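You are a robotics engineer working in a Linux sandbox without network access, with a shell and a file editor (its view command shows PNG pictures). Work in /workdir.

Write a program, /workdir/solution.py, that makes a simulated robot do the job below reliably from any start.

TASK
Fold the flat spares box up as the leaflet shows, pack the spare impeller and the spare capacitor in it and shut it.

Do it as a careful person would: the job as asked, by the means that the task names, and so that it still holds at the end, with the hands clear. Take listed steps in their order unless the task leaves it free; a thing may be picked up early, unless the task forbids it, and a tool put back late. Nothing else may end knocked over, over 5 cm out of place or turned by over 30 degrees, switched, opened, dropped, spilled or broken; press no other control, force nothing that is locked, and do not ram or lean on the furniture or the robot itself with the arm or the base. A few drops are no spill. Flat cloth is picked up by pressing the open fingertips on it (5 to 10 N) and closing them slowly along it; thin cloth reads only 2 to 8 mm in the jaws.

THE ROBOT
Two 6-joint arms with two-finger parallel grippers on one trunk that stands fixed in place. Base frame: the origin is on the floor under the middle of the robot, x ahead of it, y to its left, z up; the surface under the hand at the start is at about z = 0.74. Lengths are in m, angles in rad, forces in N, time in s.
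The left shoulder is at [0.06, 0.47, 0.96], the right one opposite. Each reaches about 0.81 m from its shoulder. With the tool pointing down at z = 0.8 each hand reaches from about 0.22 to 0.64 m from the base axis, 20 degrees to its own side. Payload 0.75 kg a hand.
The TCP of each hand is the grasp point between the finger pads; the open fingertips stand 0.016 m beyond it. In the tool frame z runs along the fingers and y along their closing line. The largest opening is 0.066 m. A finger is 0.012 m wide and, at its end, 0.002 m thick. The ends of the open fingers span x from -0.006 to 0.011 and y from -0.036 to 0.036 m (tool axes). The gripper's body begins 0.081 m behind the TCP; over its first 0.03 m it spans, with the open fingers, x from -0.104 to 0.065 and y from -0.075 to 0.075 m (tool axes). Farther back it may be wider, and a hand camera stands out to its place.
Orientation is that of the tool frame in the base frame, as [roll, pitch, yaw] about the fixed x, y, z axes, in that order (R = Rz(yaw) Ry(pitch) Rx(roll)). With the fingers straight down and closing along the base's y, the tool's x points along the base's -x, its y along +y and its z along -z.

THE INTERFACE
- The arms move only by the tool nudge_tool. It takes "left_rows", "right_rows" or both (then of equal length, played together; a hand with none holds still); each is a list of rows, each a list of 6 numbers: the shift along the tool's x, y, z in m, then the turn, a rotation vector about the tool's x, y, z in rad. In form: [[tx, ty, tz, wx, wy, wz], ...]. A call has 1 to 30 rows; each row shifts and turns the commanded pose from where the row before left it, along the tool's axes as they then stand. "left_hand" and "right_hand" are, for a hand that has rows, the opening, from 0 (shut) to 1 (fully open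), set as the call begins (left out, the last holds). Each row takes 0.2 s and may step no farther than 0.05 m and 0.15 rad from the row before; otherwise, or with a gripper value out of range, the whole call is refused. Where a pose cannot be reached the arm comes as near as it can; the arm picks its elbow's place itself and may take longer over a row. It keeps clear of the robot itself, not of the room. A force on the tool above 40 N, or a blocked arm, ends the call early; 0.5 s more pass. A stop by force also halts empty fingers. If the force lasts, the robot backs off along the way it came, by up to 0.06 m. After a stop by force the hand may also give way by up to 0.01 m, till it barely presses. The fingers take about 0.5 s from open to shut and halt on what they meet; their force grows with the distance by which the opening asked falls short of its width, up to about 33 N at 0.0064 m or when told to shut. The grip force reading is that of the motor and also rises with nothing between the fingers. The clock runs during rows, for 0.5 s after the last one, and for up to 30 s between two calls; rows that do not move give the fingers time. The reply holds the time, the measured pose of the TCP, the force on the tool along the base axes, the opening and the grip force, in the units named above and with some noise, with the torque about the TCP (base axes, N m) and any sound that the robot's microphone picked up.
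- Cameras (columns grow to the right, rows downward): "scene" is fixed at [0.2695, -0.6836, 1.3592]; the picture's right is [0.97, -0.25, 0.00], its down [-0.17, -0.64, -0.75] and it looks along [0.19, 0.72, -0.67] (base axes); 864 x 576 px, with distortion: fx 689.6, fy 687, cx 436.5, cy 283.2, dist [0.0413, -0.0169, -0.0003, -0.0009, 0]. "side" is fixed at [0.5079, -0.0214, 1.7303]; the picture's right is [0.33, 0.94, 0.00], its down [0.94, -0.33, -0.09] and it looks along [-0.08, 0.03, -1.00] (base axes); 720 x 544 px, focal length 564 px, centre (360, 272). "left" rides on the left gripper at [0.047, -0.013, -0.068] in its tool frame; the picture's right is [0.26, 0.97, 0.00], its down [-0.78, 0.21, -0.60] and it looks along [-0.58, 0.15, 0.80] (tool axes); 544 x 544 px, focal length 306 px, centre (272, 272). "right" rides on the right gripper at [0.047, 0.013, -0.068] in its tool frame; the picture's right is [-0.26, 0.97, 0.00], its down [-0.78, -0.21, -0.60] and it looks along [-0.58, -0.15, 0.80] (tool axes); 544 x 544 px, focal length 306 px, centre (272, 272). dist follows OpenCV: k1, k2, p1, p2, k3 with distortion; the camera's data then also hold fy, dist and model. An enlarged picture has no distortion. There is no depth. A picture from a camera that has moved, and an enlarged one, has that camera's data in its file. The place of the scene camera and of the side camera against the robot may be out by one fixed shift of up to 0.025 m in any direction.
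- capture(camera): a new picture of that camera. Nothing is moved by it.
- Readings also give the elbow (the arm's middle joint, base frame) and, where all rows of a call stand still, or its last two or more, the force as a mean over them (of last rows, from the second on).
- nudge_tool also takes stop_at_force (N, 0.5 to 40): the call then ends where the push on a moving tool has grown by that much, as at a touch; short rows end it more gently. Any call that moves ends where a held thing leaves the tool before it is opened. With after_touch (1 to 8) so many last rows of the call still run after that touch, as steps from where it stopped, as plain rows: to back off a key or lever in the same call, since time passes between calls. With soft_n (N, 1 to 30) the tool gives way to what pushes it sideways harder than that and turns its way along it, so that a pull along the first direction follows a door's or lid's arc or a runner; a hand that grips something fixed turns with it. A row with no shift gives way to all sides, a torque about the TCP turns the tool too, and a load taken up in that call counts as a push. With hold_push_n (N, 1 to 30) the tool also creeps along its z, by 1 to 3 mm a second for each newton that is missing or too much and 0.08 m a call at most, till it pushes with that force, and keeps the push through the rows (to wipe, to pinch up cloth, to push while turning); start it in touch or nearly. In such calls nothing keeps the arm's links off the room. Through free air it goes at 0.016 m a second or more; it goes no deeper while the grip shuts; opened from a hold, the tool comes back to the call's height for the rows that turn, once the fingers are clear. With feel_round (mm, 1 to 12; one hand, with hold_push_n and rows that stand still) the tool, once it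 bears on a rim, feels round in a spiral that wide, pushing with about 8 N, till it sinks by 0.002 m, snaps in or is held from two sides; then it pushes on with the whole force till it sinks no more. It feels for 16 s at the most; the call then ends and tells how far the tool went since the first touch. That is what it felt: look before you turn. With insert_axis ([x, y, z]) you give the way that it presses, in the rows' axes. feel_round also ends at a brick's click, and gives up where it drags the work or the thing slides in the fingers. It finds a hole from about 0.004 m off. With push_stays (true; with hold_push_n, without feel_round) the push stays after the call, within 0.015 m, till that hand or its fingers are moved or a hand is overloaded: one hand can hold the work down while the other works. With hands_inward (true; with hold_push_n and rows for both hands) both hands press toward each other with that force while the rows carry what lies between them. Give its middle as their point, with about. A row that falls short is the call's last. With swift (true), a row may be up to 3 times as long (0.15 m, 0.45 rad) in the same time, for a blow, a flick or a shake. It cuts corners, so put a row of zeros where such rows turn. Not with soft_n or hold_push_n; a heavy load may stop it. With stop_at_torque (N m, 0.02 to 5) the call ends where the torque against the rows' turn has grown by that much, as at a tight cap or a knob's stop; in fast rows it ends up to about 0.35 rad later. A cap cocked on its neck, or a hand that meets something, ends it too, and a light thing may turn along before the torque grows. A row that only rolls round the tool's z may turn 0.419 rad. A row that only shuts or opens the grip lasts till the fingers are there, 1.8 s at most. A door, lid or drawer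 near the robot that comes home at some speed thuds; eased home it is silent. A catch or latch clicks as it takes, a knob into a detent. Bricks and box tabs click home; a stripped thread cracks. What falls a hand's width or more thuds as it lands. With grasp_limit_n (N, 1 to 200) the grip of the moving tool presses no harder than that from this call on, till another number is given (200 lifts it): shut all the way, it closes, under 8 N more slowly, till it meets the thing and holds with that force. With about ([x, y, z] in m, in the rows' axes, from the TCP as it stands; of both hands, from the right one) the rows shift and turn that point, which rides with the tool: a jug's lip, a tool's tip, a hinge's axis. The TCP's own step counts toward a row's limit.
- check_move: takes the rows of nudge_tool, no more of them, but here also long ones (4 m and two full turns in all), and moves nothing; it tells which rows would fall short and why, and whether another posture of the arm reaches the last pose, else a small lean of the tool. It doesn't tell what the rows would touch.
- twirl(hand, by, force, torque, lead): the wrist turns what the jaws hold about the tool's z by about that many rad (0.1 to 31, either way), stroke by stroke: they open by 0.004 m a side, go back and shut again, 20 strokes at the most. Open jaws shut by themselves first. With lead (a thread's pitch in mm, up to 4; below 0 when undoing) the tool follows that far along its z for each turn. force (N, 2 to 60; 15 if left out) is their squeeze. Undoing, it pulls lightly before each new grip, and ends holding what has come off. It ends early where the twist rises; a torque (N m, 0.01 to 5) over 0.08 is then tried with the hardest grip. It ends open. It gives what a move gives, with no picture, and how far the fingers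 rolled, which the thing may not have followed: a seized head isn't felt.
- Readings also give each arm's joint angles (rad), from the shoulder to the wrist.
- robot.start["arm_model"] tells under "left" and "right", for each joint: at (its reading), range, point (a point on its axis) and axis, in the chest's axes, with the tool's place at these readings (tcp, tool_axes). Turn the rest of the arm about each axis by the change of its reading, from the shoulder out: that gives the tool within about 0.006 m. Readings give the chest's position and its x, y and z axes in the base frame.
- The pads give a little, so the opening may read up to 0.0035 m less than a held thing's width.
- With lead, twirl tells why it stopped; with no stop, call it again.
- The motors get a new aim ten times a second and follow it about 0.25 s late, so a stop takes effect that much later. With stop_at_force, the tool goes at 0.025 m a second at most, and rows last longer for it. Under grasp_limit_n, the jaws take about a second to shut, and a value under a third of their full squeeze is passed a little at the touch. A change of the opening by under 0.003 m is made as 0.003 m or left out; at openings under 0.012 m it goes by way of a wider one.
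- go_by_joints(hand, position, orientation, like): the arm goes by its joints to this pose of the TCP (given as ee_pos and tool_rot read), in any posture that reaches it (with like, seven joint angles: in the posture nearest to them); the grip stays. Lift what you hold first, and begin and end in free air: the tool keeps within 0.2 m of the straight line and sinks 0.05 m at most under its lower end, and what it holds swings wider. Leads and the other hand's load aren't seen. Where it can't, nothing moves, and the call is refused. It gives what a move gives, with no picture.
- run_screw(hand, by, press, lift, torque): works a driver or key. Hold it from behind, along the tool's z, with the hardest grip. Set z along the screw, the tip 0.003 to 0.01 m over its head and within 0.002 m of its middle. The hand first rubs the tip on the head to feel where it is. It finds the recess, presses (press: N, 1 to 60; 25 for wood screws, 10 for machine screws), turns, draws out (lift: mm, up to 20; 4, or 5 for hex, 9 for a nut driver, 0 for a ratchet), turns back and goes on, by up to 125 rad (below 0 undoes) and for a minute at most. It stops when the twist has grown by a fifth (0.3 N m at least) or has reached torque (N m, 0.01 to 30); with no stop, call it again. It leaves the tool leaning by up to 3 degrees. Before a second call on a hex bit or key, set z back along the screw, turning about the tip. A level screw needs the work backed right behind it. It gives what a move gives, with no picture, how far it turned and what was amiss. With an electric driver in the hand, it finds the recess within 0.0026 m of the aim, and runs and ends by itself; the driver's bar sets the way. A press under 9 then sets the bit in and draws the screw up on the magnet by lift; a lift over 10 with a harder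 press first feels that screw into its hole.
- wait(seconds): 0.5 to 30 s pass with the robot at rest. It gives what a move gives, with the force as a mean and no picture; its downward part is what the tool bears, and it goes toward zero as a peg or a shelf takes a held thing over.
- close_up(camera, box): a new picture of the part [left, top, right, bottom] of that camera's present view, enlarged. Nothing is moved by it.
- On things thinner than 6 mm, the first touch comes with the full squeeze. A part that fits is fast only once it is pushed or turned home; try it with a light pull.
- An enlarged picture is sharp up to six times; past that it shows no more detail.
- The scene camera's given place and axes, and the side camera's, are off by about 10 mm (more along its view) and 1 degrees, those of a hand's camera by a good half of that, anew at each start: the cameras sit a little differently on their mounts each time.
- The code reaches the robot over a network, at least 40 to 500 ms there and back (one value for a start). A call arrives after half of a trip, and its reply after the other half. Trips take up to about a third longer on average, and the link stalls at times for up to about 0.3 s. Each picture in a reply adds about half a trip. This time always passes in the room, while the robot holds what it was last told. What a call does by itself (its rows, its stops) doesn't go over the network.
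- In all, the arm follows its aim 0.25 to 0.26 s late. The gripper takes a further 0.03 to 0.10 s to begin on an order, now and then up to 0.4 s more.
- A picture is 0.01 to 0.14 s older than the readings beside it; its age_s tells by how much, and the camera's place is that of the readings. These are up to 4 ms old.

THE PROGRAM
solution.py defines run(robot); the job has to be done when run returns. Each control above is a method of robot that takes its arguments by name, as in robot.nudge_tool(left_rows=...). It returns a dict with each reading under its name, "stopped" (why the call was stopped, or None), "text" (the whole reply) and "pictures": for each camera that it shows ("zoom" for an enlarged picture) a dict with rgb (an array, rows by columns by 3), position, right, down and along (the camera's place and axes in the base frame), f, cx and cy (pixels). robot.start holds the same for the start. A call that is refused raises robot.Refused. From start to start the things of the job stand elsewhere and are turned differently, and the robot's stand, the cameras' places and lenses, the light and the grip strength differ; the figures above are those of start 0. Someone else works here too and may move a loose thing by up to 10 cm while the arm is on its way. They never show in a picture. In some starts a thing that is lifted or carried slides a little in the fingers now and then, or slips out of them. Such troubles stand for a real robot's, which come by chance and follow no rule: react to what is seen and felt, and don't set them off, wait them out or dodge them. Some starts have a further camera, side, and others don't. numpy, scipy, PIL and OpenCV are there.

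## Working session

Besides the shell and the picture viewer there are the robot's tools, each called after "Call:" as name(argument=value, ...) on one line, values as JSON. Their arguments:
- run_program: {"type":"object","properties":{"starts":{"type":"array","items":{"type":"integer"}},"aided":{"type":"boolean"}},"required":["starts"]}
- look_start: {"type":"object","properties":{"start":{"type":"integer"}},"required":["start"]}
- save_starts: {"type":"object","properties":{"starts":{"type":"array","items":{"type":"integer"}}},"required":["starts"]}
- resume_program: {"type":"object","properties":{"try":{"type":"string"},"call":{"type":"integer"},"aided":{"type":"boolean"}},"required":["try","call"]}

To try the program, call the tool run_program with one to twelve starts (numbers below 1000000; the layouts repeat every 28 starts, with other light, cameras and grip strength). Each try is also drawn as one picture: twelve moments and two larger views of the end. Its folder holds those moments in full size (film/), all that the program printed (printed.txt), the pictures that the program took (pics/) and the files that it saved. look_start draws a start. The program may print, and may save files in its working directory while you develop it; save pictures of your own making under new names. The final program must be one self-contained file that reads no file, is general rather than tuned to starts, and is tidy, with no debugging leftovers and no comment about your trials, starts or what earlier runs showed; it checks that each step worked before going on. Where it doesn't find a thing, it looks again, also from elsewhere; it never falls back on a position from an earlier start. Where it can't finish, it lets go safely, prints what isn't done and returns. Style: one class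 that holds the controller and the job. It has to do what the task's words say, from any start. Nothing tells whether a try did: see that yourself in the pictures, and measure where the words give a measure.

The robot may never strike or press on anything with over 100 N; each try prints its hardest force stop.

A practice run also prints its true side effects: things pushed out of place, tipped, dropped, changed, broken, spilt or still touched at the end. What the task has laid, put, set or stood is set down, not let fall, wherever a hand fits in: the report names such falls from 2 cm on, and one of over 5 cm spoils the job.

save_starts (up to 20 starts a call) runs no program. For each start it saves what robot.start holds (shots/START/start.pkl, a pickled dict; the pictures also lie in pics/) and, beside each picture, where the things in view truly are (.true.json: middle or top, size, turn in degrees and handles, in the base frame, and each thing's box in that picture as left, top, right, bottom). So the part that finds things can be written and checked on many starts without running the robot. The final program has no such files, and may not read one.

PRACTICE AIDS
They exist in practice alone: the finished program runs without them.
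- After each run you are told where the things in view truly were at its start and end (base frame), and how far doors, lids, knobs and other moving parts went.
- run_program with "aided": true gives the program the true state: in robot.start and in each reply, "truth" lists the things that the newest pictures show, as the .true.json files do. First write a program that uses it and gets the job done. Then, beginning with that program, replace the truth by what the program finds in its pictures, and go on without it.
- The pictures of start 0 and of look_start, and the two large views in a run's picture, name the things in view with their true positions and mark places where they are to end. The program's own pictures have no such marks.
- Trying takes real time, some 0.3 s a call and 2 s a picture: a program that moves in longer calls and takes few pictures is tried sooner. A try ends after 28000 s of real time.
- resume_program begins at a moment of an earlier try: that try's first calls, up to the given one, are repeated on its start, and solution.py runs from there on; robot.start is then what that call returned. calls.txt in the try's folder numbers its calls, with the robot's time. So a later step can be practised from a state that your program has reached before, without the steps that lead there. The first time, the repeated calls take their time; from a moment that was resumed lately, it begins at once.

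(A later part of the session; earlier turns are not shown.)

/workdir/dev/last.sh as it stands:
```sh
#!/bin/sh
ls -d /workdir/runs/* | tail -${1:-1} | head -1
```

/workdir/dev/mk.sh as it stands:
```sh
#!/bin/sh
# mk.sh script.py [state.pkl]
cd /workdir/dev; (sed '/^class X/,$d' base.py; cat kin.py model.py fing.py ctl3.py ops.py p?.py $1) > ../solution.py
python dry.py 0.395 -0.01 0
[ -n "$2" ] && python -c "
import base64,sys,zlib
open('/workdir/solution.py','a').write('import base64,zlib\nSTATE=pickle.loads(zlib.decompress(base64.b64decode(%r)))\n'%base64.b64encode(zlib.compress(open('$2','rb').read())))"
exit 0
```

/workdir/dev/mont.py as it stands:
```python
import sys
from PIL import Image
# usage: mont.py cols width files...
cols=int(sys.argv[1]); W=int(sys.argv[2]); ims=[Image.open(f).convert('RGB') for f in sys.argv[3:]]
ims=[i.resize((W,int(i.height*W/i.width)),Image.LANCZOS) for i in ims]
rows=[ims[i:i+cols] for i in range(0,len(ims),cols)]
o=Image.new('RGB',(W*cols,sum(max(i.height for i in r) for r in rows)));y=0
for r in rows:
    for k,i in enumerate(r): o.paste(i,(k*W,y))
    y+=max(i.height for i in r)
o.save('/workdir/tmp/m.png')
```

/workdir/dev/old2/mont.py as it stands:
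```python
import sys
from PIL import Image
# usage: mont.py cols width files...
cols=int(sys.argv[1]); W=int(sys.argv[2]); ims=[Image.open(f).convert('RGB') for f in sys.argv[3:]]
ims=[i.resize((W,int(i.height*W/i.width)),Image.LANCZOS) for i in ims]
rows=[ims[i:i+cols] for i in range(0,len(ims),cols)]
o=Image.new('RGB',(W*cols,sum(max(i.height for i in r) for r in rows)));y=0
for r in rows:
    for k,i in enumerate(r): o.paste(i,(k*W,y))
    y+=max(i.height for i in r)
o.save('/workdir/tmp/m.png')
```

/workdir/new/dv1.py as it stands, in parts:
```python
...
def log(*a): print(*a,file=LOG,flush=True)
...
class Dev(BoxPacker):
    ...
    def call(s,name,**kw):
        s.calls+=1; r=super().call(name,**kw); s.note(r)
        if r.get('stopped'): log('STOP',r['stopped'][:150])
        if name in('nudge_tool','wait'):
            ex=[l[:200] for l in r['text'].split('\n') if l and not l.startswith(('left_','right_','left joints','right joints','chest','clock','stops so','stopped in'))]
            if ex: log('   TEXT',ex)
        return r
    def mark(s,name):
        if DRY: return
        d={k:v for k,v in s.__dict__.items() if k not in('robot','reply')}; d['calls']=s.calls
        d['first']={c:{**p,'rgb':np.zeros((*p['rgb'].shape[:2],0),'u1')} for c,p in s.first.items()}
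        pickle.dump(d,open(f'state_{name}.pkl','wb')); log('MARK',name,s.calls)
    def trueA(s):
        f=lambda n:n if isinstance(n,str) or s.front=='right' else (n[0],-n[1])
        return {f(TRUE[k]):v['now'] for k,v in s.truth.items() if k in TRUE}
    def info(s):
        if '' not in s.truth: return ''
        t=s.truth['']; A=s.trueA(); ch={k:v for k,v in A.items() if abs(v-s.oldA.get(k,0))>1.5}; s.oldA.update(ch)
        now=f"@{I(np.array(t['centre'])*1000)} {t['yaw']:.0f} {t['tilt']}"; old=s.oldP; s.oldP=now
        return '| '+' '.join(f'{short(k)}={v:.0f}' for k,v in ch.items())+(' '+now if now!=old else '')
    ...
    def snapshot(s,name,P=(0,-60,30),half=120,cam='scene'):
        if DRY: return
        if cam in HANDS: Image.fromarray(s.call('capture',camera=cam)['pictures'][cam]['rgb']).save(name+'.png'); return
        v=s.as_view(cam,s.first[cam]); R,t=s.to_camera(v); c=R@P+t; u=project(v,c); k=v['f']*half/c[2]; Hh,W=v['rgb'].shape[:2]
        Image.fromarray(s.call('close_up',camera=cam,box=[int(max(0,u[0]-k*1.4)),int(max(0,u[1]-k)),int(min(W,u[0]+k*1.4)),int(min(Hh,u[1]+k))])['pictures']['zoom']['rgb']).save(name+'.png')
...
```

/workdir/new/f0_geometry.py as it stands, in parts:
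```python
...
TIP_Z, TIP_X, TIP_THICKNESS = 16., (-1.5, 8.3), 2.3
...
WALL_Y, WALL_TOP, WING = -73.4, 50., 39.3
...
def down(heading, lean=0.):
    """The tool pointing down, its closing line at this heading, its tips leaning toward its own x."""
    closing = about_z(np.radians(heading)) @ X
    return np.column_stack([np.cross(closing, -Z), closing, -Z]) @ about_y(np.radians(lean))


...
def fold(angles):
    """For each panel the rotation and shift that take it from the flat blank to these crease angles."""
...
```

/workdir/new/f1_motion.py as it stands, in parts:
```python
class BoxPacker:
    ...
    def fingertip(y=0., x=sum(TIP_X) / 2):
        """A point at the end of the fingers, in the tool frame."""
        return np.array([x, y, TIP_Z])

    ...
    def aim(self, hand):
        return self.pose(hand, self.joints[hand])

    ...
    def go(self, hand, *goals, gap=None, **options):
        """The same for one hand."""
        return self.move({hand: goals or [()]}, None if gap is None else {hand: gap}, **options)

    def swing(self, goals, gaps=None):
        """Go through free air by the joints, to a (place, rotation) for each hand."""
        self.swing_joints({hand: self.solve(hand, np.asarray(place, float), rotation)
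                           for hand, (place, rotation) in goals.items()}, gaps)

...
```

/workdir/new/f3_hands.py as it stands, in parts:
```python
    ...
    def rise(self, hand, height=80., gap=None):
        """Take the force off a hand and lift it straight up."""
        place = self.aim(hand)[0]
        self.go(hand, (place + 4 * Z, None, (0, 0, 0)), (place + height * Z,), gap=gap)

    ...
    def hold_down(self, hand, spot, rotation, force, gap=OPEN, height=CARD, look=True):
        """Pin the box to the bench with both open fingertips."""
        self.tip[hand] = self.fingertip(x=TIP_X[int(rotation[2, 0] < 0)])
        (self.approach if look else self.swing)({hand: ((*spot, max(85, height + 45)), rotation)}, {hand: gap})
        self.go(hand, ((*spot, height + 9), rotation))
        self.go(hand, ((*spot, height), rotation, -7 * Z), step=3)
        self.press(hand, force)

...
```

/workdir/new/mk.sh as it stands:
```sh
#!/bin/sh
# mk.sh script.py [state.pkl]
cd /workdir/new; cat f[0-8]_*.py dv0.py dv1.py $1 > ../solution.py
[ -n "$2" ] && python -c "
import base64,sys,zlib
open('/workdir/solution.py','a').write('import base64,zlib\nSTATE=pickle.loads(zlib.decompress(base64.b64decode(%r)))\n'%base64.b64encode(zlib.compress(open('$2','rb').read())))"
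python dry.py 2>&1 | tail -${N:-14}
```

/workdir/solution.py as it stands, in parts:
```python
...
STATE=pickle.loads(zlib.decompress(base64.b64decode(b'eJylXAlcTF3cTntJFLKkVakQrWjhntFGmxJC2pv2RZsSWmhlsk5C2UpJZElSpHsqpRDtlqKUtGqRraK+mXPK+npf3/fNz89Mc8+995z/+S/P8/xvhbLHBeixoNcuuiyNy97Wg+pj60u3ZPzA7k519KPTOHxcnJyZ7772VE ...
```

```bash
cd /workdir; d=$(dev/last.sh); cut -c1-150 $d/log.txt | grep -v '^release\|^hold_lid:4'
```

```text
  see approach:4 337 ok 191/228 61/64 189/201 205/250 moved 0,0 err 2,0 0.1 back=10(10) | 
start_lid_f:13 l -124,232,8 e1,0,1 F-4,6,4 g66.0/0 | 
hold_lid:5 r -26,200,7 e-1,0,4 F-8,-18,20 g66.0/0 | wing-=17 lid=4 @394,-97,754 0 9
press:6 r -25,201,6 e0,1,3 F-6,-12,21 g66.0/0 | wing-=23 @398,-95,754 1 9
press:6 r -25,200,3 e0,0,0 F1,-3,19 g66.0/0 | wing-=35 lid=0 @399,-96,754 1 9
press:6 r -25,200,2 e0,0,0 F-7,-12,22 g66.0/0 | 
start_lid_f:15 l -98,236,21 e1,4,-4 F-12,5,-3 g66.0/0 | wing-=103
start_lid_f:16 l -125,287,85 e-1,0,-2 F5,-4,-6 g66.0/0 | wing-=53
  see start_lid_f:19 351 ok 191/242 68/69 154/179 211/260 moved 6,5 err 3,0 -0.0 back=9(9) wing-=53(53) | 
  see approach:4 356 ok 53/54 60/65 229/239 174/225 moved -1,0 err 2,1 -0.0 back=9(9) | 
start_lid_f:13 l 125,234,7 e1,2,0 F-9,4,4 g66.0/0 | 
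hold_lid:5 r 25,198,4 e0,-2,1 F-9,-13,16 g66.0/0 | wing+=21 @399,-94,754 1 9
press:6 r 26,198,2 e1,-2,0 F-15,-21,24 g66.0/0 | wing+=26
start_lid_f:15 l 103,236,25 e4,4,0 F12,0,-9 g66.0/0 | wing+=91 @400,-93,754 1 9
start_lid_f:16 l 124,289,88 e0,2,1 F10,-4,-5 g66.0/0 | wing+=46
  see start_lid_f:19 368 ok 80/86 62/67 233/245 177/236 moved 1,2 err 2,1 -0.1 back=8(9) wing+=47(46) | 
  see approach:4 373 ok 116/122 64/68 217/222 201/269 moved 0,0 err 2,1 0.0 back=8(9) | 
start_lid_f:13 l 2,295,7 e2,2,0 F-6,3,4 g66.0/0 | 
hold_lid:5 r -2,200,3 e-2,0,0 F-11,-17,17 g66.0/0 | back=9 flap=15 @401,-91,753 1 9
press:6 r -1,200,3 e-1,0,0 F-11,-17,23 g66.0/0 | 
start_lid_f:15 l 3,265,30 e3,-1,3 F-5,8,3 g66.0/0 | flap=99
start_lid_f:16 l -1,349,86 e-1,1,-1 F9,-3,-6 g66.0/0 | flap=50
  see start_lid_f:19 385 ok 102/112 58/64 206/212 184/252 moved 2,3 err 2,0 -0.1 back=8(9) flap=51(50) | 
MARK started 385
  see approach:4 390 ok 45/48 59/69 173/191 160/232 moved 0,0 err 2,1 -0.1  | 
hold_lid:5 r 2,148,3 e2,-2,0 F-9,-12,16 g66.0/0 |  @402,-88,753 1 9
press:6 r 2,148,2 e2,-2,-1 F-12,-16,22 g66.0/0 |  @402,-87,753 1 9
overfold:12 l -135,231,83 e1,3,-2 F1,-1,4 g66.0/0 | 
overfold:13 l -137,230,8 e-1,2,2 F-1,5,10 g65.8/0 | 
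overfold:14 l -64,226,15 e-3,-2,0 F-9,5,7 g66.0/0 | wing-=161 @402,-86,753 1 9
overfold:19 l -61,226,14 e0,-2,-1 F-3,0,5 g66.0/0 | wing-=166
overfold:21 l -91,229,81 e1,1,1 F0,-1,-5 g66.0/0 | wing-=98
  see overfold_li:11 405 ok 45/52 60/66 194/222 166/243 moved 1,5 err 2,0 0.3 back=7(9) wing-=99(98) | 
MARK wing- 405
  see approach:4 410 ok 33/40 55/64 234/253 210/264 moved 1,0 err 3,1 0.3  | 
hold_lid:5 r -1,150,3 e-1,0,0 F-11,-15,16 g66.0/0 |  @404,-83,753 1 9
press:6 r -1,150,3 e-1,0,0 F-7,-11,21 g66.0/0 | 
overfold:12 l 135,227,83 e-1,-1,-2 F2,-1,3 g66.0/0 | 
overfold:13 l 133,227,6 e-3,-1,0 F-4,2,8 g66.0/0 | 
overfold:14 l 68,233,18 e7,5,3 F7,2,6 g66.0/0 | wing+=153 @407,-80,753 2 9
overfold:19 l 64,233,12 e3,5,-3 F4,0,6 g66.0/0 | wing+=169
overfold:21 l 92,230,80 e0,2,0 F-2,0,-5 g66.0/0 | wing+=100
  see overfold_li:11 425 ok 51/64 58/68 199/211 197/250 moved 4,5 err 2,0 -0.4 back=7(8) wing+=101(100) | 
MARK wing+ 425
  see approach:4 430 ok 51/52 55/64 197/211 205/265 moved 0,0 err 2,0 -0.4 side-=94(90) | 
hold_lid:5 r -1,151,2 e-1,1,0 F-11,-13,16 g66.0/0 |  @407,-78,753 2 8
press:6 r -1,151,2 e-1,1,-1 F-9,-10,18 g66.0/0 |  @408,-78,753 2 8
press:6 r -1,151,2 e-1,1,-1 F-9,-11,21 g66.0/0 | 
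overfold:12 l -1,310,86 e-1,0,1 F-7,3,2 g66.0/0 | 
overfold:13 l -2,312,4 e-2,3,-2 F-1,0,4 g66.0/0 | 
overfold:14 l 3,238,15 e3,3,0 F-6,7,5 g66.0/0 | flap=159 @408,-77,753 2 8
overfold:19 l 3,237,12 e3,2,-3 F2,2,7 g66.0/0 | flap=167
overfold:19 l 2,237,10 e2,1,-5 F2,0,8 g65.8/0 | flap=172
overfold:19 l 2,237,10 e2,1,-5 F2,1,12 g66.0/0 | 
overfold:19 l 2,237,10 e2,1,-5 F5,-1,17 g66.0/0 | 
overfold:19 l 2,237,9 e2,2,-5 F2,1,20 g66.0/0 | 
overfold:19 l 2,237,9 e2,2,-5 F5,0,24 g66.0/0 | 
overfold:19 l 2,237,9 e2,2,-5 F6,-1,22 g66.0/0 | 
overfold:21 l 0,267,82 e0,1,2 F-1,0,-6 g66.0/0 | flap=104
  see overfold_li:11 452 ok 49/60 54/68 203/213 188/244 moved 1,2 err 2,-1 -0.4 side-=94(90) back=7(8) flap=102(104) | 
MARK flap 452
```

```bash
cd /workdir/new; cat > x3.py <<'E'
def run(robot):
    s=Dev(robot,STATE); s.keep_views=True; hand=s.rear
    s.tip[hand]=s.fingertip(x=TIP_X[1])
    def at(b,l,force=3.,lean=38,c=250):
        R,t=fold({'back':b,'lid':l})['lid']; h=max(0,16.5*np.tan(np.radians(min(58,max(0,62-b-l)))))
        p=R@(0,c,-h)+t; p[2]=max(p[2],7)
        return p,down(180,lean),force*R[:,2]
    s.swing({hand:((0,320,90),down(180,38))})
    s.hold_down(s.front,(0,WALL_Y-1),down(0,35),18,height=WALL_TOP)
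    s.go(hand,((0,300,9),),at(8,0,0))
    for bs in ((15,25,35,45),(55,65,75),(83,90)): s.go(hand,*[at(b,0) for b in bs],step=15)
    s.snapshot('s0',(0,0,60),140)
    for ls in ((10,20,30),(40,50),(60,68),(73,77),(81,85),(88,90)):
        s.go(hand,*[at(90,l) for l in ls],step=10)
        if ls[-1] in (50,77): s.snapshot('s%d'%ls[-1],(0,0,60),100)
    s.go(hand,(None,None,-12*Z),stay=5); s.call('wait',seconds=5); s.snapshot('s8',(0,0,40),100)
    s.rise(s.front,60); s.mark('pressed')
    s.go(hand,(None,None,(0,0,0)),(at(90,88)[0],),step=2,stay=3)
    s.go(hand,(at(90,84)[0],),step=2,stay=3)
    s.go(hand,(at(90,60)[0],),step=6,stay=3); s.snapshot('s9',(0,0,40),100)
E
N=40 ./mk.sh x3.py ../runs/060_start5/state_flap.pkl
```

```text
time 47
```

Call:
resume_program(try="060_start5", call=452, aided=true)

```text
start 5: the program ran to its end; ended at 686 s after 31 calls; force stops 0; side effects: sp box lid is still touched; picture: runs/061_start5/film.png
truly, at the start (base frame, m): flat spares box middle [0.387, -0.017, 0.741], turned -14.0 degrees; spare impeller middle [0.534, -0.287, 0.752], turned -124.0 degrees; flat spares box inside top [0.387, -0.015, 0.743], turned -14.0 degrees; spare capacitor middle [0.41, 0.456, 0.752], turned 113.0 degrees; flat spares box inner wall middle [0.349, -0.166, 0.741], turned to 0.0 degrees (shut 90.0, open 0.0); flat spares box wall top middle [0.355, -0.14, 0.741], turned to -0.0 degrees (shut 90.0, open 0.0); flat spares box front wall middle [0.362, -0.114, 0.741], turned to -0.0 degrees (shut 90.0, open 0.0); flat spares box right front ear middle [0.478, -0.146, 0.741], turned to -0.0 degrees (shut 90.0, open 0.0); flat spares box left front ear middle [0.245, -0.087, 0.741], turned to -0.0 degrees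 (shut 90.0, open 0.0); flat spares box right side middle [0.503, -0.047, 0.741], turned to 0.0 degrees (shut 90.0, open 0.0); flat spares box left lid wing middle [0.329, 0.202, 0.741], turned to 0.0 degrees (shut 90.0, open 0.0); flat spares box left back ear middle [0.295, 0.109, 0.741], turned to 0.0 degrees (shut 90.0, open 0.0); flat spares box lid middle [0.435, 0.172, 0.741], turned to 0.0 degrees (shut 90.0, open 0.0); flat spares box left side middle [0.27, 0.012, 0.741], turned to 0.0 degrees (shut 90.0, open 0.0); flat spares box back wall middle [0.411, 0.08, 0.741], turned to -0.0 degrees (shut 90.0, open 0.0); flat spares box lid flap middle [0.457, 0.26, 0.741], turned to 0.0 degrees (shut 90.0, open 0.0)
truly, at the end (base frame, m): flat spares box middle [0.409, -0.078, 0.741], turned 2.0 degrees; spare impeller middle [0.534, -0.287, 0.752], turned -124.0 degrees; flat spares box inside top [0.409, -0.077, 0.743], turned 2.0 degrees; spare capacitor middle [0.41, 0.456, 0.752], turned 113.0 degrees; flat spares box lid flap middle [0.411, -0.128, 0.836], turned to 103.3 degrees (shut 90.0, open 0.0); flat spares box lid middle [0.408, -0.06, 0.822], turned to 68.5 degrees (shut 90.0, open 0.0); flat spares box wall top middle [0.412, -0.152, 0.789], turned to 86.7 degrees (shut 90.0, open 0.0); flat spares box front wall middle [0.412, -0.155, 0.765], turned to 89.4 degrees (shut 90.0, open 0.0); flat spares box inner wall middle [0.412, -0.148, 0.766], turned to 92.4 degrees (shut 90.0, open 0.0); flat spares box left lid wing middle [0.319, -0.074, 0.807], turned to 97.7 degrees (shut 90.0, open 0.0); flat spares box right lid wing middle [0.497, -0.068, 0.807], turned to 100.2 degrees (shut 90.0, open 0.0); flat spares box left front ear middle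 [0.344, -0.154, 0.765], turned to 89.6 degrees (shut 90.0, open 0.0); flat spares box back wall middle [0.406, 0.001, 0.765], turned to 83.8 degrees (shut 90.0, open 0.0); flat spares box left side middle [0.312, -0.082, 0.765], turned to 89.6 degrees (shut 90.0, open 0.0); flat spares box right side middle [0.506, -0.075, 0.765], turned to 89.6 degrees (shut 90.0, open 0.0); flat spares box left back ear middle [0.336, -0.007, 0.765], turned to 89.1 degrees (shut 90.0, open 0.0)
truly, parts that move: flat spares box inner wall turns from 90 (shut) to 0 (open) degrees: 0 at the start, 0 to 92.4 on the way, 92.4 at the end; flat spares box wall top turns from 90 (shut) to 0 (open) degrees: -0 at the start, -0 to 86.8 on the way, 86.7 at the end; flat spares box front wall turns from 90 (shut) to 0 (open) degrees: -0 at the start, -0 to 90.5 on the way, 89.4 at the end; flat spares box right front ear turns from 90 (shut) to 0 (open) degrees: -0 at the start, -0 to 89.6 on the way, 89.6 at the end; flat spares box left front ear turns from 90 (shut) to 0 (open) degrees: -0 at the start, -0 to 90 on the way, 89.6 at the end; flat spares box right side turns from 90 (shut) to 0 (open) degrees: 0 at the start, 0 to 89.6 on the way, 89.6 at the end; flat spares box left lid wing turns from 90 (shut) to 0 (open) degrees: 0 at the start, 0 to 166.4 on the way, 97.7 at the end; flat spares box left back ear turns from 90 (shut) to 0 (open) degrees: 0 at the start, 0 to 90 on the way, 89.1 at the end
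```

```bash
cd /workdir; d=$(dev/last.sh); cut -c1-150 $d/log.txt; python dev/mont.py 3 520 $d/s0.png $d/s50.png $d/s77.png $d/s8.png $d/s9.png
```

```text
run:7 l -1,321,89 e-1,1,-1 F8,-2,-5 g66.0/0 | 
  see approach:4 459 ok 80/88 67/83 283/286 283/287 moved 0,0 err 2,-1 -0.4  | 
hold_down:4 r -1,-77,56 e-1,-2,-3 F2,1,3 g66.0/0 | 
hold_down:5 r -1,-77,49 e-1,-2,-1 F-4,-2,13 g66.0/0 | 
press:6 r -1,-77,49 e-1,-3,-1 F-1,-3,21 g66.0/0 | 
run:9 l 2,255,7 e2,3,0 F-6,9,9 g66.0/0 | 
run:10 l 1,204,121 e1,0,1 F0,1,-7 g66.0/0 | lid=11 back=35 @408,-78,743 2 1
run:10 l -1,123,169 e-1,1,1 F-8,8,-1 g66.0/0 | back=64 @408,-78,744 2 2
run:10 l -1,78,175 e-1,1,0 F-7,9,0 g66.0/0 | back=80
run:13 l -1,17,158 e-1,2,-1 F-8,11,0 g66.0/0 | lid=28 back=90
run:13 l -1,-17,126 e-1,3,-5 F-8,13,1 g66.0/0 | lid=50 @408,-78,743 2 1
run:13 l 0,-38,92 e0,3,-5 F-8,14,3 g66.0/0 | lid=72 @408,-78,742 2 1
run:13 l -1,-43,73 e-1,3,-5 F-9,14,3 g66.0/0 | lid=82
run:13 l -1,-47,56 e-1,2,-5 F-9,14,4 g66.0/0 | lid=91 @409,-78,742 2 0
run:13 l 0,-50,52 e0,0,2 F-4,8,6 g66.0/0 | lid=93
run:15 l 1,-50,51 e1,0,1 F-10,16,16 g66.0/0 |  @409,-78,741 2 0
rise:3 r 3,-76,110 e3,-2,0 F-1,-1,-5 g66.0/0 | flap=105 @409,-79,741 2 0
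MARK pressed 479
run:17 l 0,-50,60 e0,0,5 F8,-10,-4 g66.0/0 | lid=90 back=89 flap=103
run:18 l -1,-47,62 e-1,2,-1 F9,-14,-5 g66.0/0 | 
run:19 l 0,-30,112 e0,3,-1 F9,-11,-3 g66.0/0 | lid=68 back=84 @409,-78,741 2 0
```

View /workdir/tmp/m.png

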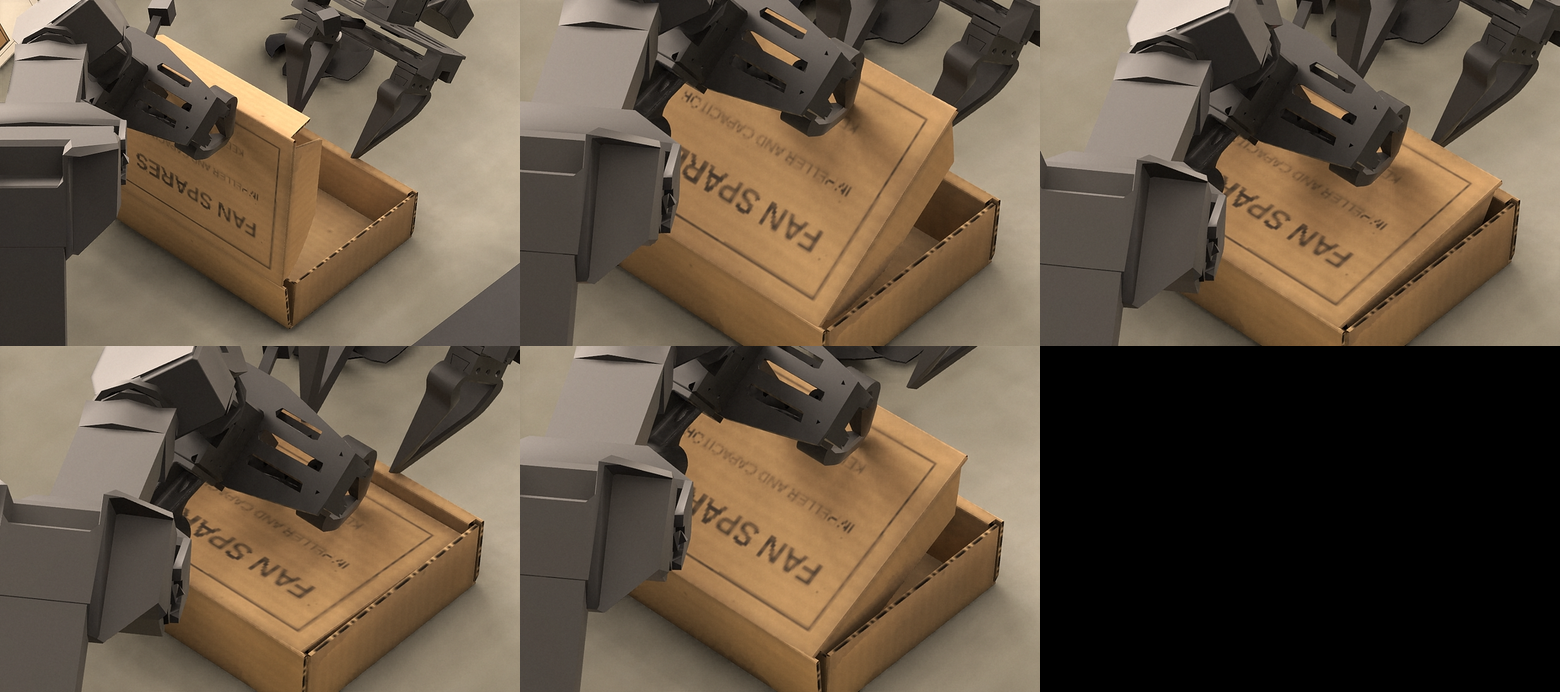

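```bash
cd /workdir/new; cat > x3.py <<'E'
def run(robot):
    s=Dev(robot,STATE); s.keep_views=True; hand=s.rear; g=s.front
    s.tip[hand]=s.fingertip()
    def at(b,l,c,force=2.,lean=38):
        R,t=fold({'back':b,'lid':l})['lid']; h=16.5*np.tan(np.radians(min(58,max(0,62-b-l))))+4.9*abs(np.sin(np.radians(b+l-180+lean)))
        p=R@(0,c,-h)+t; p[2]=max(p[2],6)
        return p,down(180,lean),force*R[:,2]
    s.swing({hand:((0,340,90),down(180,38))})
    s.hold_down(g,(0,WALL_Y),down(180,-45),16,height=WALL_TOP)
    s.go(hand,((0,320,9),),at(8,0,254,0))
    s.go(hand,*[at(b,0,250) for b in (15,25,35,45,55,65,75,83,90)],step=15)
    s.go(hand,*[at(90,l,c) for l,c in ((10,235),(20,215),(30,198),(42,185),(55,185))],step=10)
    s.snapshot('s0',(0,0,60),110)
    s.tip[g]=s.fingertip(x=TIP_X[0]); push=down(180,-27)
    p=s.aim(g)[0]; s.go(g,(p+4*Z,None,(0,0,0)),((0,-102,68),),((0,-102,72),push))
    s.go(hand,at(90,65,185,3),step=5); s.mark('ready')
    s.snapshot('s1',(0,-40,60),80)
    s.go(g,((0,-90,72),),((0,-80,63),None,Y),((0,-72,57),None,3*Y),((0,-63,55),None,5*Y),step=3)
    s.snapshot('s2',(0,-40,60),80)
    for l in (72,77,81): s.go(hand,at(90,l,185,10),step=2)
    s.snapshot('s3',(0,-40,60),80)
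    s.go(g,((0,-85,58),None,(0,0,0)),((0,-120,90),))
    s.go(hand,at(90,90,185,10),step=2); s.go(hand,at(90,90,185,18),stay=5); s.call('wait',seconds=5)
    s.go(hand,(None,None,(0,0,0)),(at(90,70,185)[0],),step=2,stay=3)
    s.rise(hand,80)
    for k in range(3): s.call('wait',seconds=20); s.call('capture',camera='scene'); log(s.info(), s.trueA().get('lid'))
    s.snapshot('s9',(0,0,40),100)
E
N=40 ./mk.sh x3.py ../runs/060_start5/state_wing+.pkl
```

```text
Traceback (most recent call last):
  File "/workdir/new/dry.py", line 34, in <module>
    f=Fake(); M['run'](f); print('time',round(f.t))
              ~~~~~~~~^^^
  File "<string>", line 1176, in run
  File "<string>", line 1078, in call
  File "<string>", line 260, in call
AttributeError: 'Fake' object has no attribute 'capture'
```

```bash
cd /workdir/new; wc -l *.py mk.sh; cat mk.sh; cat f0_geometry.py
```

```text
   34 dry.py
   23 dv0.py
   84 dv1.py
  243 f0_geometry.py
  147 f1_motion.py
  297 f2_sight.py
   54 f3_hands.py
  214 f4_tray.py
   88 f5_lid.py
    7 x1.py
    4 x2.py
   27 x3.py
   10 x4.py
    7 mk.sh
 1239 total
#!/bin/sh
# mk.sh script.py [state.pkl]
cd /workdir/new; cat f[0-8]_*.py dv0.py dv1.py $1 > ../solution.py
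[ -n "$2" ] && python -c "
import base64,sys,zlib
open('/workdir/solution.py','a').write('import base64,zlib\nSTATE=pickle.loads(zlib.decompress(base64.b64decode(%r)))\n'%base64.b64encode(zlib.compress(open('$2','rb').read())))"
python dry.py 2>&1 | tail -${N:-14}
"""Fold the flat spares box, pack the impeller and the capacitor in it and shut it.

Lengths are in mm, forces in N, joint angles in rad and all other angles in degrees.
The job is laid out in the box frame: its origin lies under the middle of the bottom,
y points to the lid, z up and x away from the robot.
"""
import cv2
import numpy as np
from scipy.spatial.transform import Rotation

HANDS = ('left', 'right')
X, Y, Z = np.eye(3)
MIRROR = np.diag([1., -1., 1.])
TABLE = 740.

# The right arm; the left one is its mirror image.
SHOULDER = np.array([60., -470., 960.])
UPPER_ARM, CRANK, FOREARM, HAND = np.hypot(300, 60), np.arctan2(60, 300), 300., 200.
JOINT_STIFFNESS = np.array([200e3, 285e3, 400e3, 70e3, 300e3, 19e3])
OPEN = 66.

# A fingertip in the tool frame: its end, its two corners along x and its thickness.
TIP_Z, TIP_X, TIP_THICKNESS = 16., (-1.5, 8.3), 2.3

# The rig's errors, and their spread: each arm's joint offsets, each camera's turn and shift.
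RIG = {'left': slice(0, 12), 'right': slice(12, 24), 'scene': slice(24, 30), 'side': slice(30, 36)}
RIG_SPREAD = np.r_[np.tile(np.repeat([.02, .04, .005, .8], 3), 2), np.tile(np.repeat([.02, 15.], 3), 2)]

# Poses of the right hand, mirrored for the left, that show the rig's errors: place, heading, tilts about x and y.
SURVEY = (340, -140, 250, 90, 0, 15)
CALIBRATION = ((400, 20, 130, 330, 40, 20), (340, 0, 100, 60, -20, -30), (380, -180, 160, 90, 30, 30),
               (360, -180, 130, 180, -30, -20), (320, -180, 160, 120, 40, -10), (420, -40, 100, 210, 30, 20),
               (420, -120, 130, 270, 20, -20), (380, -20, 100, 300, -20, -30))
ASIDE = (330, -340, 230, 90, 0, 0)

# The blank. A panel is (parent, point on its crease, direction away from the crease, outline).
CARD = 2.9
SIDE_X, SIDE_EDGE, EAR_Y, EAR_EDGE, WING_X = 96.5, 144., 73.3, 142.3, 92.1
FRONT_Y, TOP_Y, INNER_Y, INNER_EDGE = -76.7, -123.7, -130.4, -175.6
BACK_Y, LID_Y, FLAP_Y, FLAP_EDGE = 76.5, 123.4, 266.5, 305.
CENTRE_PANELS = {
    'base': (None, None, None, [(SIDE_X, FRONT_Y), (SIDE_X, BACK_Y)]),
    'front': ('base', (0, FRONT_Y), (0, -1), [(98, TOP_Y), (98, FRONT_Y)]),
    'top': ('front', (0, TOP_Y), (0, -1), [(94, INNER_Y), (94, TOP_Y)]),
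    'inner': ('top', (0, INNER_Y), (0, -1), [(91.2, INNER_EDGE), (94, INNER_Y)]),
    'back': ('base', (0, BACK_Y), (0, 1), [(96.7, BACK_Y), (96.7, LID_Y)]),
    'lid': ('back', (0, LID_Y), (0, 1), [(92.8, LID_Y), (92.8, FLAP_Y)]),
    'flap': ('lid', (0, FLAP_Y), (0, 1), [(87.4, FLAP_Y), (76, FLAP_EDGE)])}
PAIRED_PANELS = {
    'side': ('base', (SIDE_X, 0), (1, 0), [(SIDE_X, -EAR_Y), (SIDE_EDGE, -EAR_Y), (SIDE_EDGE, EAR_Y), (SIDE_X, EAR_Y)]),
    'front ear': ('side', (0, -EAR_Y), (0, -1),
                  [(100.4, -133), (132.2, -133), (142.2, -113), (142.2, -EAR_Y), (100.4, -EAR_Y)]),
    'back ear': ('side', (0, EAR_Y), (0, 1),
                 [(100.4, EAR_Y), (142.2, EAR_Y), (142.2, 108.4), (132, 127.6), (100.4, 127.6)]),
    'wing': ('lid', (WING_X, 0), (1, 0),
             [(92.8, 128.6), (99.3, 130.3), (110.5, 140.1), (121.8, 154.9), (131.4, 172), (131.4, 243.7), (92.8, 259.5)]),
    'tab': ('inner', None, None, [(38, -178.5), (69.5, -178.5), (70.6, INNER_EDGE), (37, INNER_EDGE)])}
NEAR, FAR = -1, 1
# The middle and the top of the double front wall, and the width of the lid's wings.
WALL_Y, WALL_TOP, WING = -73.4, 50., 39.3

# Card against the bench, as a step in the logarithm of red over blue.
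CARD_STEP = 0.36


def unit(vector):
    return np.asarray(vector, float) / np.linalg.norm(vector)


def spin(vector):
    """The rotation matrix of a rotation vector."""
    return Rotation.from_rotvec(vector).as_matrix()


def unspin(rotation):
    return Rotation.from_matrix(rotation).as_rotvec()


def turn(axis, degrees):
    return spin(np.asarray(axis, float) * np.radians(degrees))


def about_y(angle):
    return np.array([[np.cos(angle), 0, np.sin(angle)], [0, 1, 0], [-np.sin(angle), 0, np.cos(angle)]])


def about_z(angle):
    return np.array([[np.cos(angle), -np.sin(angle), 0], [np.sin(angle), np.cos(angle), 0], [0, 0, 1]])


def down(heading, lean=0.):
    """The tool pointing down, its closing line at this heading, its tips leaning toward its own x."""
    closing = about_z(np.radians(heading)) @ X
    return np.column_stack([np.cross(closing, -Z), closing, -Z]) @ about_y(np.radians(lean))


def forward(hand, q):
    """Place and rotation of the tool at these joint angles."""
    forearm = about_z(q[0]) @ about_y(q[1] + q[2])
    rotation = forearm @ about_z(q[3]) @ about_y(q[4]) @ about_z(q[5])
    place = (SHOULDER + about_z(q[0]) @ about_y(q[1] + CRANK) @ Z * UPPER_ARM
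             + forearm @ Z * FOREARM + rotation @ Z * HAND)
    return (MIRROR @ place, MIRROR @ rotation @ MIRROR) if hand == 'left' else (place, rotation)


def inverse(hand, place, rotation, near=None):
    """Joint angles for a tool pose: with the wrist bent down, or else nearest to the given ones."""
    if hand == 'left':
        place, rotation = MIRROR @ place, MIRROR @ rotation @ MIRROR
    wrist = place - rotation @ Z * HAND - SHOULDER
    reach = np.linalg.norm(wrist)
    if reach >= UPPER_ARM + FOREARM:
        raise RuntimeError(f'the {hand} hand cannot reach far enough')
    pan, slope = np.arctan2(wrist[1], wrist[0]), np.arctan2(np.hypot(*wrist[:2]), wrist[2])
    upper = slope - np.arccos((UPPER_ARM ** 2 + reach ** 2 - FOREARM ** 2) / (2 * UPPER_ARM * reach))
    lower = slope + np.arccos((FOREARM ** 2 + reach ** 2 - UPPER_ARM ** 2) / (2 * FOREARM * reach))
    rest = (about_z(pan) @ about_y(lower)).T @ rotation
    both = [np.array([pan, upper - CRANK, lower - upper + CRANK, np.arctan2(s * rest[1, 2], s * rest[0, 2]),
                      s * np.arccos(np.clip(rest[2, 2], -1, 1)), np.arctan2(s * rest[2, 1], -s * rest[2, 0])])
            for s in (1, -1)]
    if near is None:
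        return both[0]
    return min((q + 2 * np.pi * np.round((near - q) / (2 * np.pi)) for q in both), key=lambda q: np.abs(q - near).sum())


def list_panels():
    """All panels, parents first; those that come in pairs are named (kind, NEAR or FAR)."""
    panels = {name: (*crease, np.array(half + [(-x, y) for x, y in half[::-1]], float))
              for name, (*crease, half) in CENTRE_PANELS.items()}
    for side in (NEAR, FAR):
        for kind, (parent, point, away, outline) in PAIRED_PANELS.items():
            flip = np.array([side, 1.])
            panels[kind, side] = ((parent, side) if parent in PAIRED_PANELS else parent,
                                  point and flip * point, away and flip * away, flip * outline)
    return panels


PANELS = list_panels()


def fold(angles):
    """For each panel the rotation and shift that take it from the flat blank to these crease angles."""
    placed = {}
    for name, (parent, point, away, _) in PANELS.items():
        rotation, shift = placed[parent] if parent else (np.eye(3), np.zeros(3))
        if angles.get(name):
            pivot, bend = np.r_[point, CARD / 2], turn([away[1], -away[0], 0], angles[name])
            rotation, shift = rotation @ bend, shift + rotation @ (pivot - bend @ pivot)
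        placed[name] = rotation, shift
    return placed


def sample_edges():
    """Points every 5 mm along the panels' edges, in pairs for the two faces: panel, place, direction."""
    rows = []
    for index, (*_, outline) in enumerate(PANELS.values()):
        for a, b in zip(outline, np.roll(outline, -1, 0)):
            count = int(np.linalg.norm(b - a) / 5)
            rows += [(index, *(a + (b - a) * (k + .5) / count), z, *unit(b - a), 0)
                     for k in range(count) for z in (0, CARD)]
    rows = np.array(rows)
    return rows[:, 0].astype(int), rows[:, 1:4], rows[:, 4:]


EDGE_PANEL, EDGE_POINT, EDGE_DIRECTION = sample_edges()


def edges(angles):
    """The edge samples and their directions at these crease angles."""
    rotations, shifts = (np.array(part)[EDGE_PANEL] for part in zip(*fold(angles).values()))
    return np.einsum('nij,nj->ni', rotations, EDGE_POINT) + shifts, np.einsum('nij,nj->ni', rotations, EDGE_DIRECTION)


def slabs(angles):
    """The corners of each panel at these crease angles."""
    return [np.array([(x, y, z) for z in (0, CARD) for x, y in PANELS[name][3]]) @ rotation.T + shift
            for name, (rotation, shift) in fold(angles).items()]


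def finger_edges(gap):
    """Points on the outlines of the fingers in the tool frame, their directions and points further in."""
    points, directions = [], []
    for side in (1, -1):
        inner, outer = side * gap / 2, side * (gap / 2 + TIP_THICKNESS)
        for start, direction, steps in (((TIP_X[0], inner), (-.347, side * .093, -1), np.linspace(2, 35, 12)),
                                        ((TIP_X[1], outer), (.208, side * .416, -1), np.linspace(2, 35, 12)),
                                        ((TIP_X[1], inner), (-1, 0, 0), np.linspace(1.2, 8.6, 10))):
            points += [np.r_[start, TIP_Z] + step * np.array(direction) for step in steps]
            directions += [unit(direction)] * len(steps)
    points = np.array(points)
    inside = np.c_[0 * points[:, 0], np.sign(points[:, 1]) * (gap / 2 + 1.75 + (TIP_Z - points[:, 2]) / 4), points[:, 2] - 3]
    return points, np.array(directions), inside


def project(picture, points):
    """Pixels of points that are given in the frame of the picture's camera."""
    depth = np.maximum(points[..., 2], 1.)
    a, b = points[..., 0] / depth, points[..., 1] / depth
    if picture.get('dist') is not None:
        k1, k2, p1, p2, k3 = picture['dist']
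        r = np.minimum(a * a + b * b, 1.5)
        gain = 1 + k1 * r + k2 * r ** 2 + k3 * r ** 3
        a, b = a * gain + 2 * p1 * a * b + p2 * (r + 2 * a * a), b * gain + p1 * (r + 2 * b * b) + 2 * p2 * a * b
    return np.stack([picture['cx'] - .5 + picture['f'] * a, picture['cy'] - .5 + picture.get('fy', picture['f']) * b], -1)


def across(picture, points, directions):
    """Unit normals, in the picture, of edges through these points."""
    along = project(picture, points + .1 * directions) - project(picture, points)
    return np.c_[-along[:, 1], along[:, 0]] / (np.linalg.norm(along, axis=1, keepdims=True) + 1e-12)


def sample(image, pixels):
    """Values of a one-channel image between its pixels; 0 outside it."""
    flat = pixels.reshape(-1, 2).astype('f4')
    grid = np.vstack([flat, np.zeros((-len(flat) % 1024 + 1024, 2), 'f4')]).reshape(-1, 1024, 2)
    return cv2.remap(image, grid, None, cv2.INTER_LINEAR).ravel()[:len(flat)].reshape(pixels.shape[:-1])


def falling_edges(image, pixels, normals, width):
    """Where the image falls most steeply along each normal, within so many pixels, and by how much."""
    steps = np.arange(-width - 1, width + 1.1, .5)
    values = sample(image, pixels[:, None] + steps[:, None] * normals[:, None])
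    fall, steps = values[:, :-4] - values[:, 4:], steps[2:-2]
    best = np.argmax(fall * np.exp(-.3 * (steps / width) ** 2), 1)
    peak = fall[np.arange(len(best)), best]
    weight = np.clip(fall - .6 * peak[:, None], 0, None) * (np.abs(steps - steps[best, None]) < 2)
    return pixels + normals * ((weight * steps).sum(1) / (weight.sum(1) + 1e-9))[:, None], peak


def silhouette(picture, bodies):
    """A mask of convex bodies whose corners are given in the camera's frame."""
    mask, nearest = np.zeros(picture['rgb'].shape[:2], 'u1'), 15.
    for corners in bodies:
        ahead, behind = corners[corners[:, 2] >= nearest], corners[corners[:, 2] < nearest]
        if len(ahead):
            part = (ahead[:, None, 2:] - nearest) / (ahead[:, None, 2:] - behind[:, 2:])
            cut = (ahead[:, None] + (behind - ahead[:, None]) * part).reshape(-1, 3)
            pixels = np.clip(project(picture, np.vstack([ahead, cut])), -1e5, 1e5)
            cv2.fillConvexPoly(mask, cv2.convexHull(np.round(pixels * 16).astype('i4')), 1, shift=4)
    return mask.astype('f4')
```

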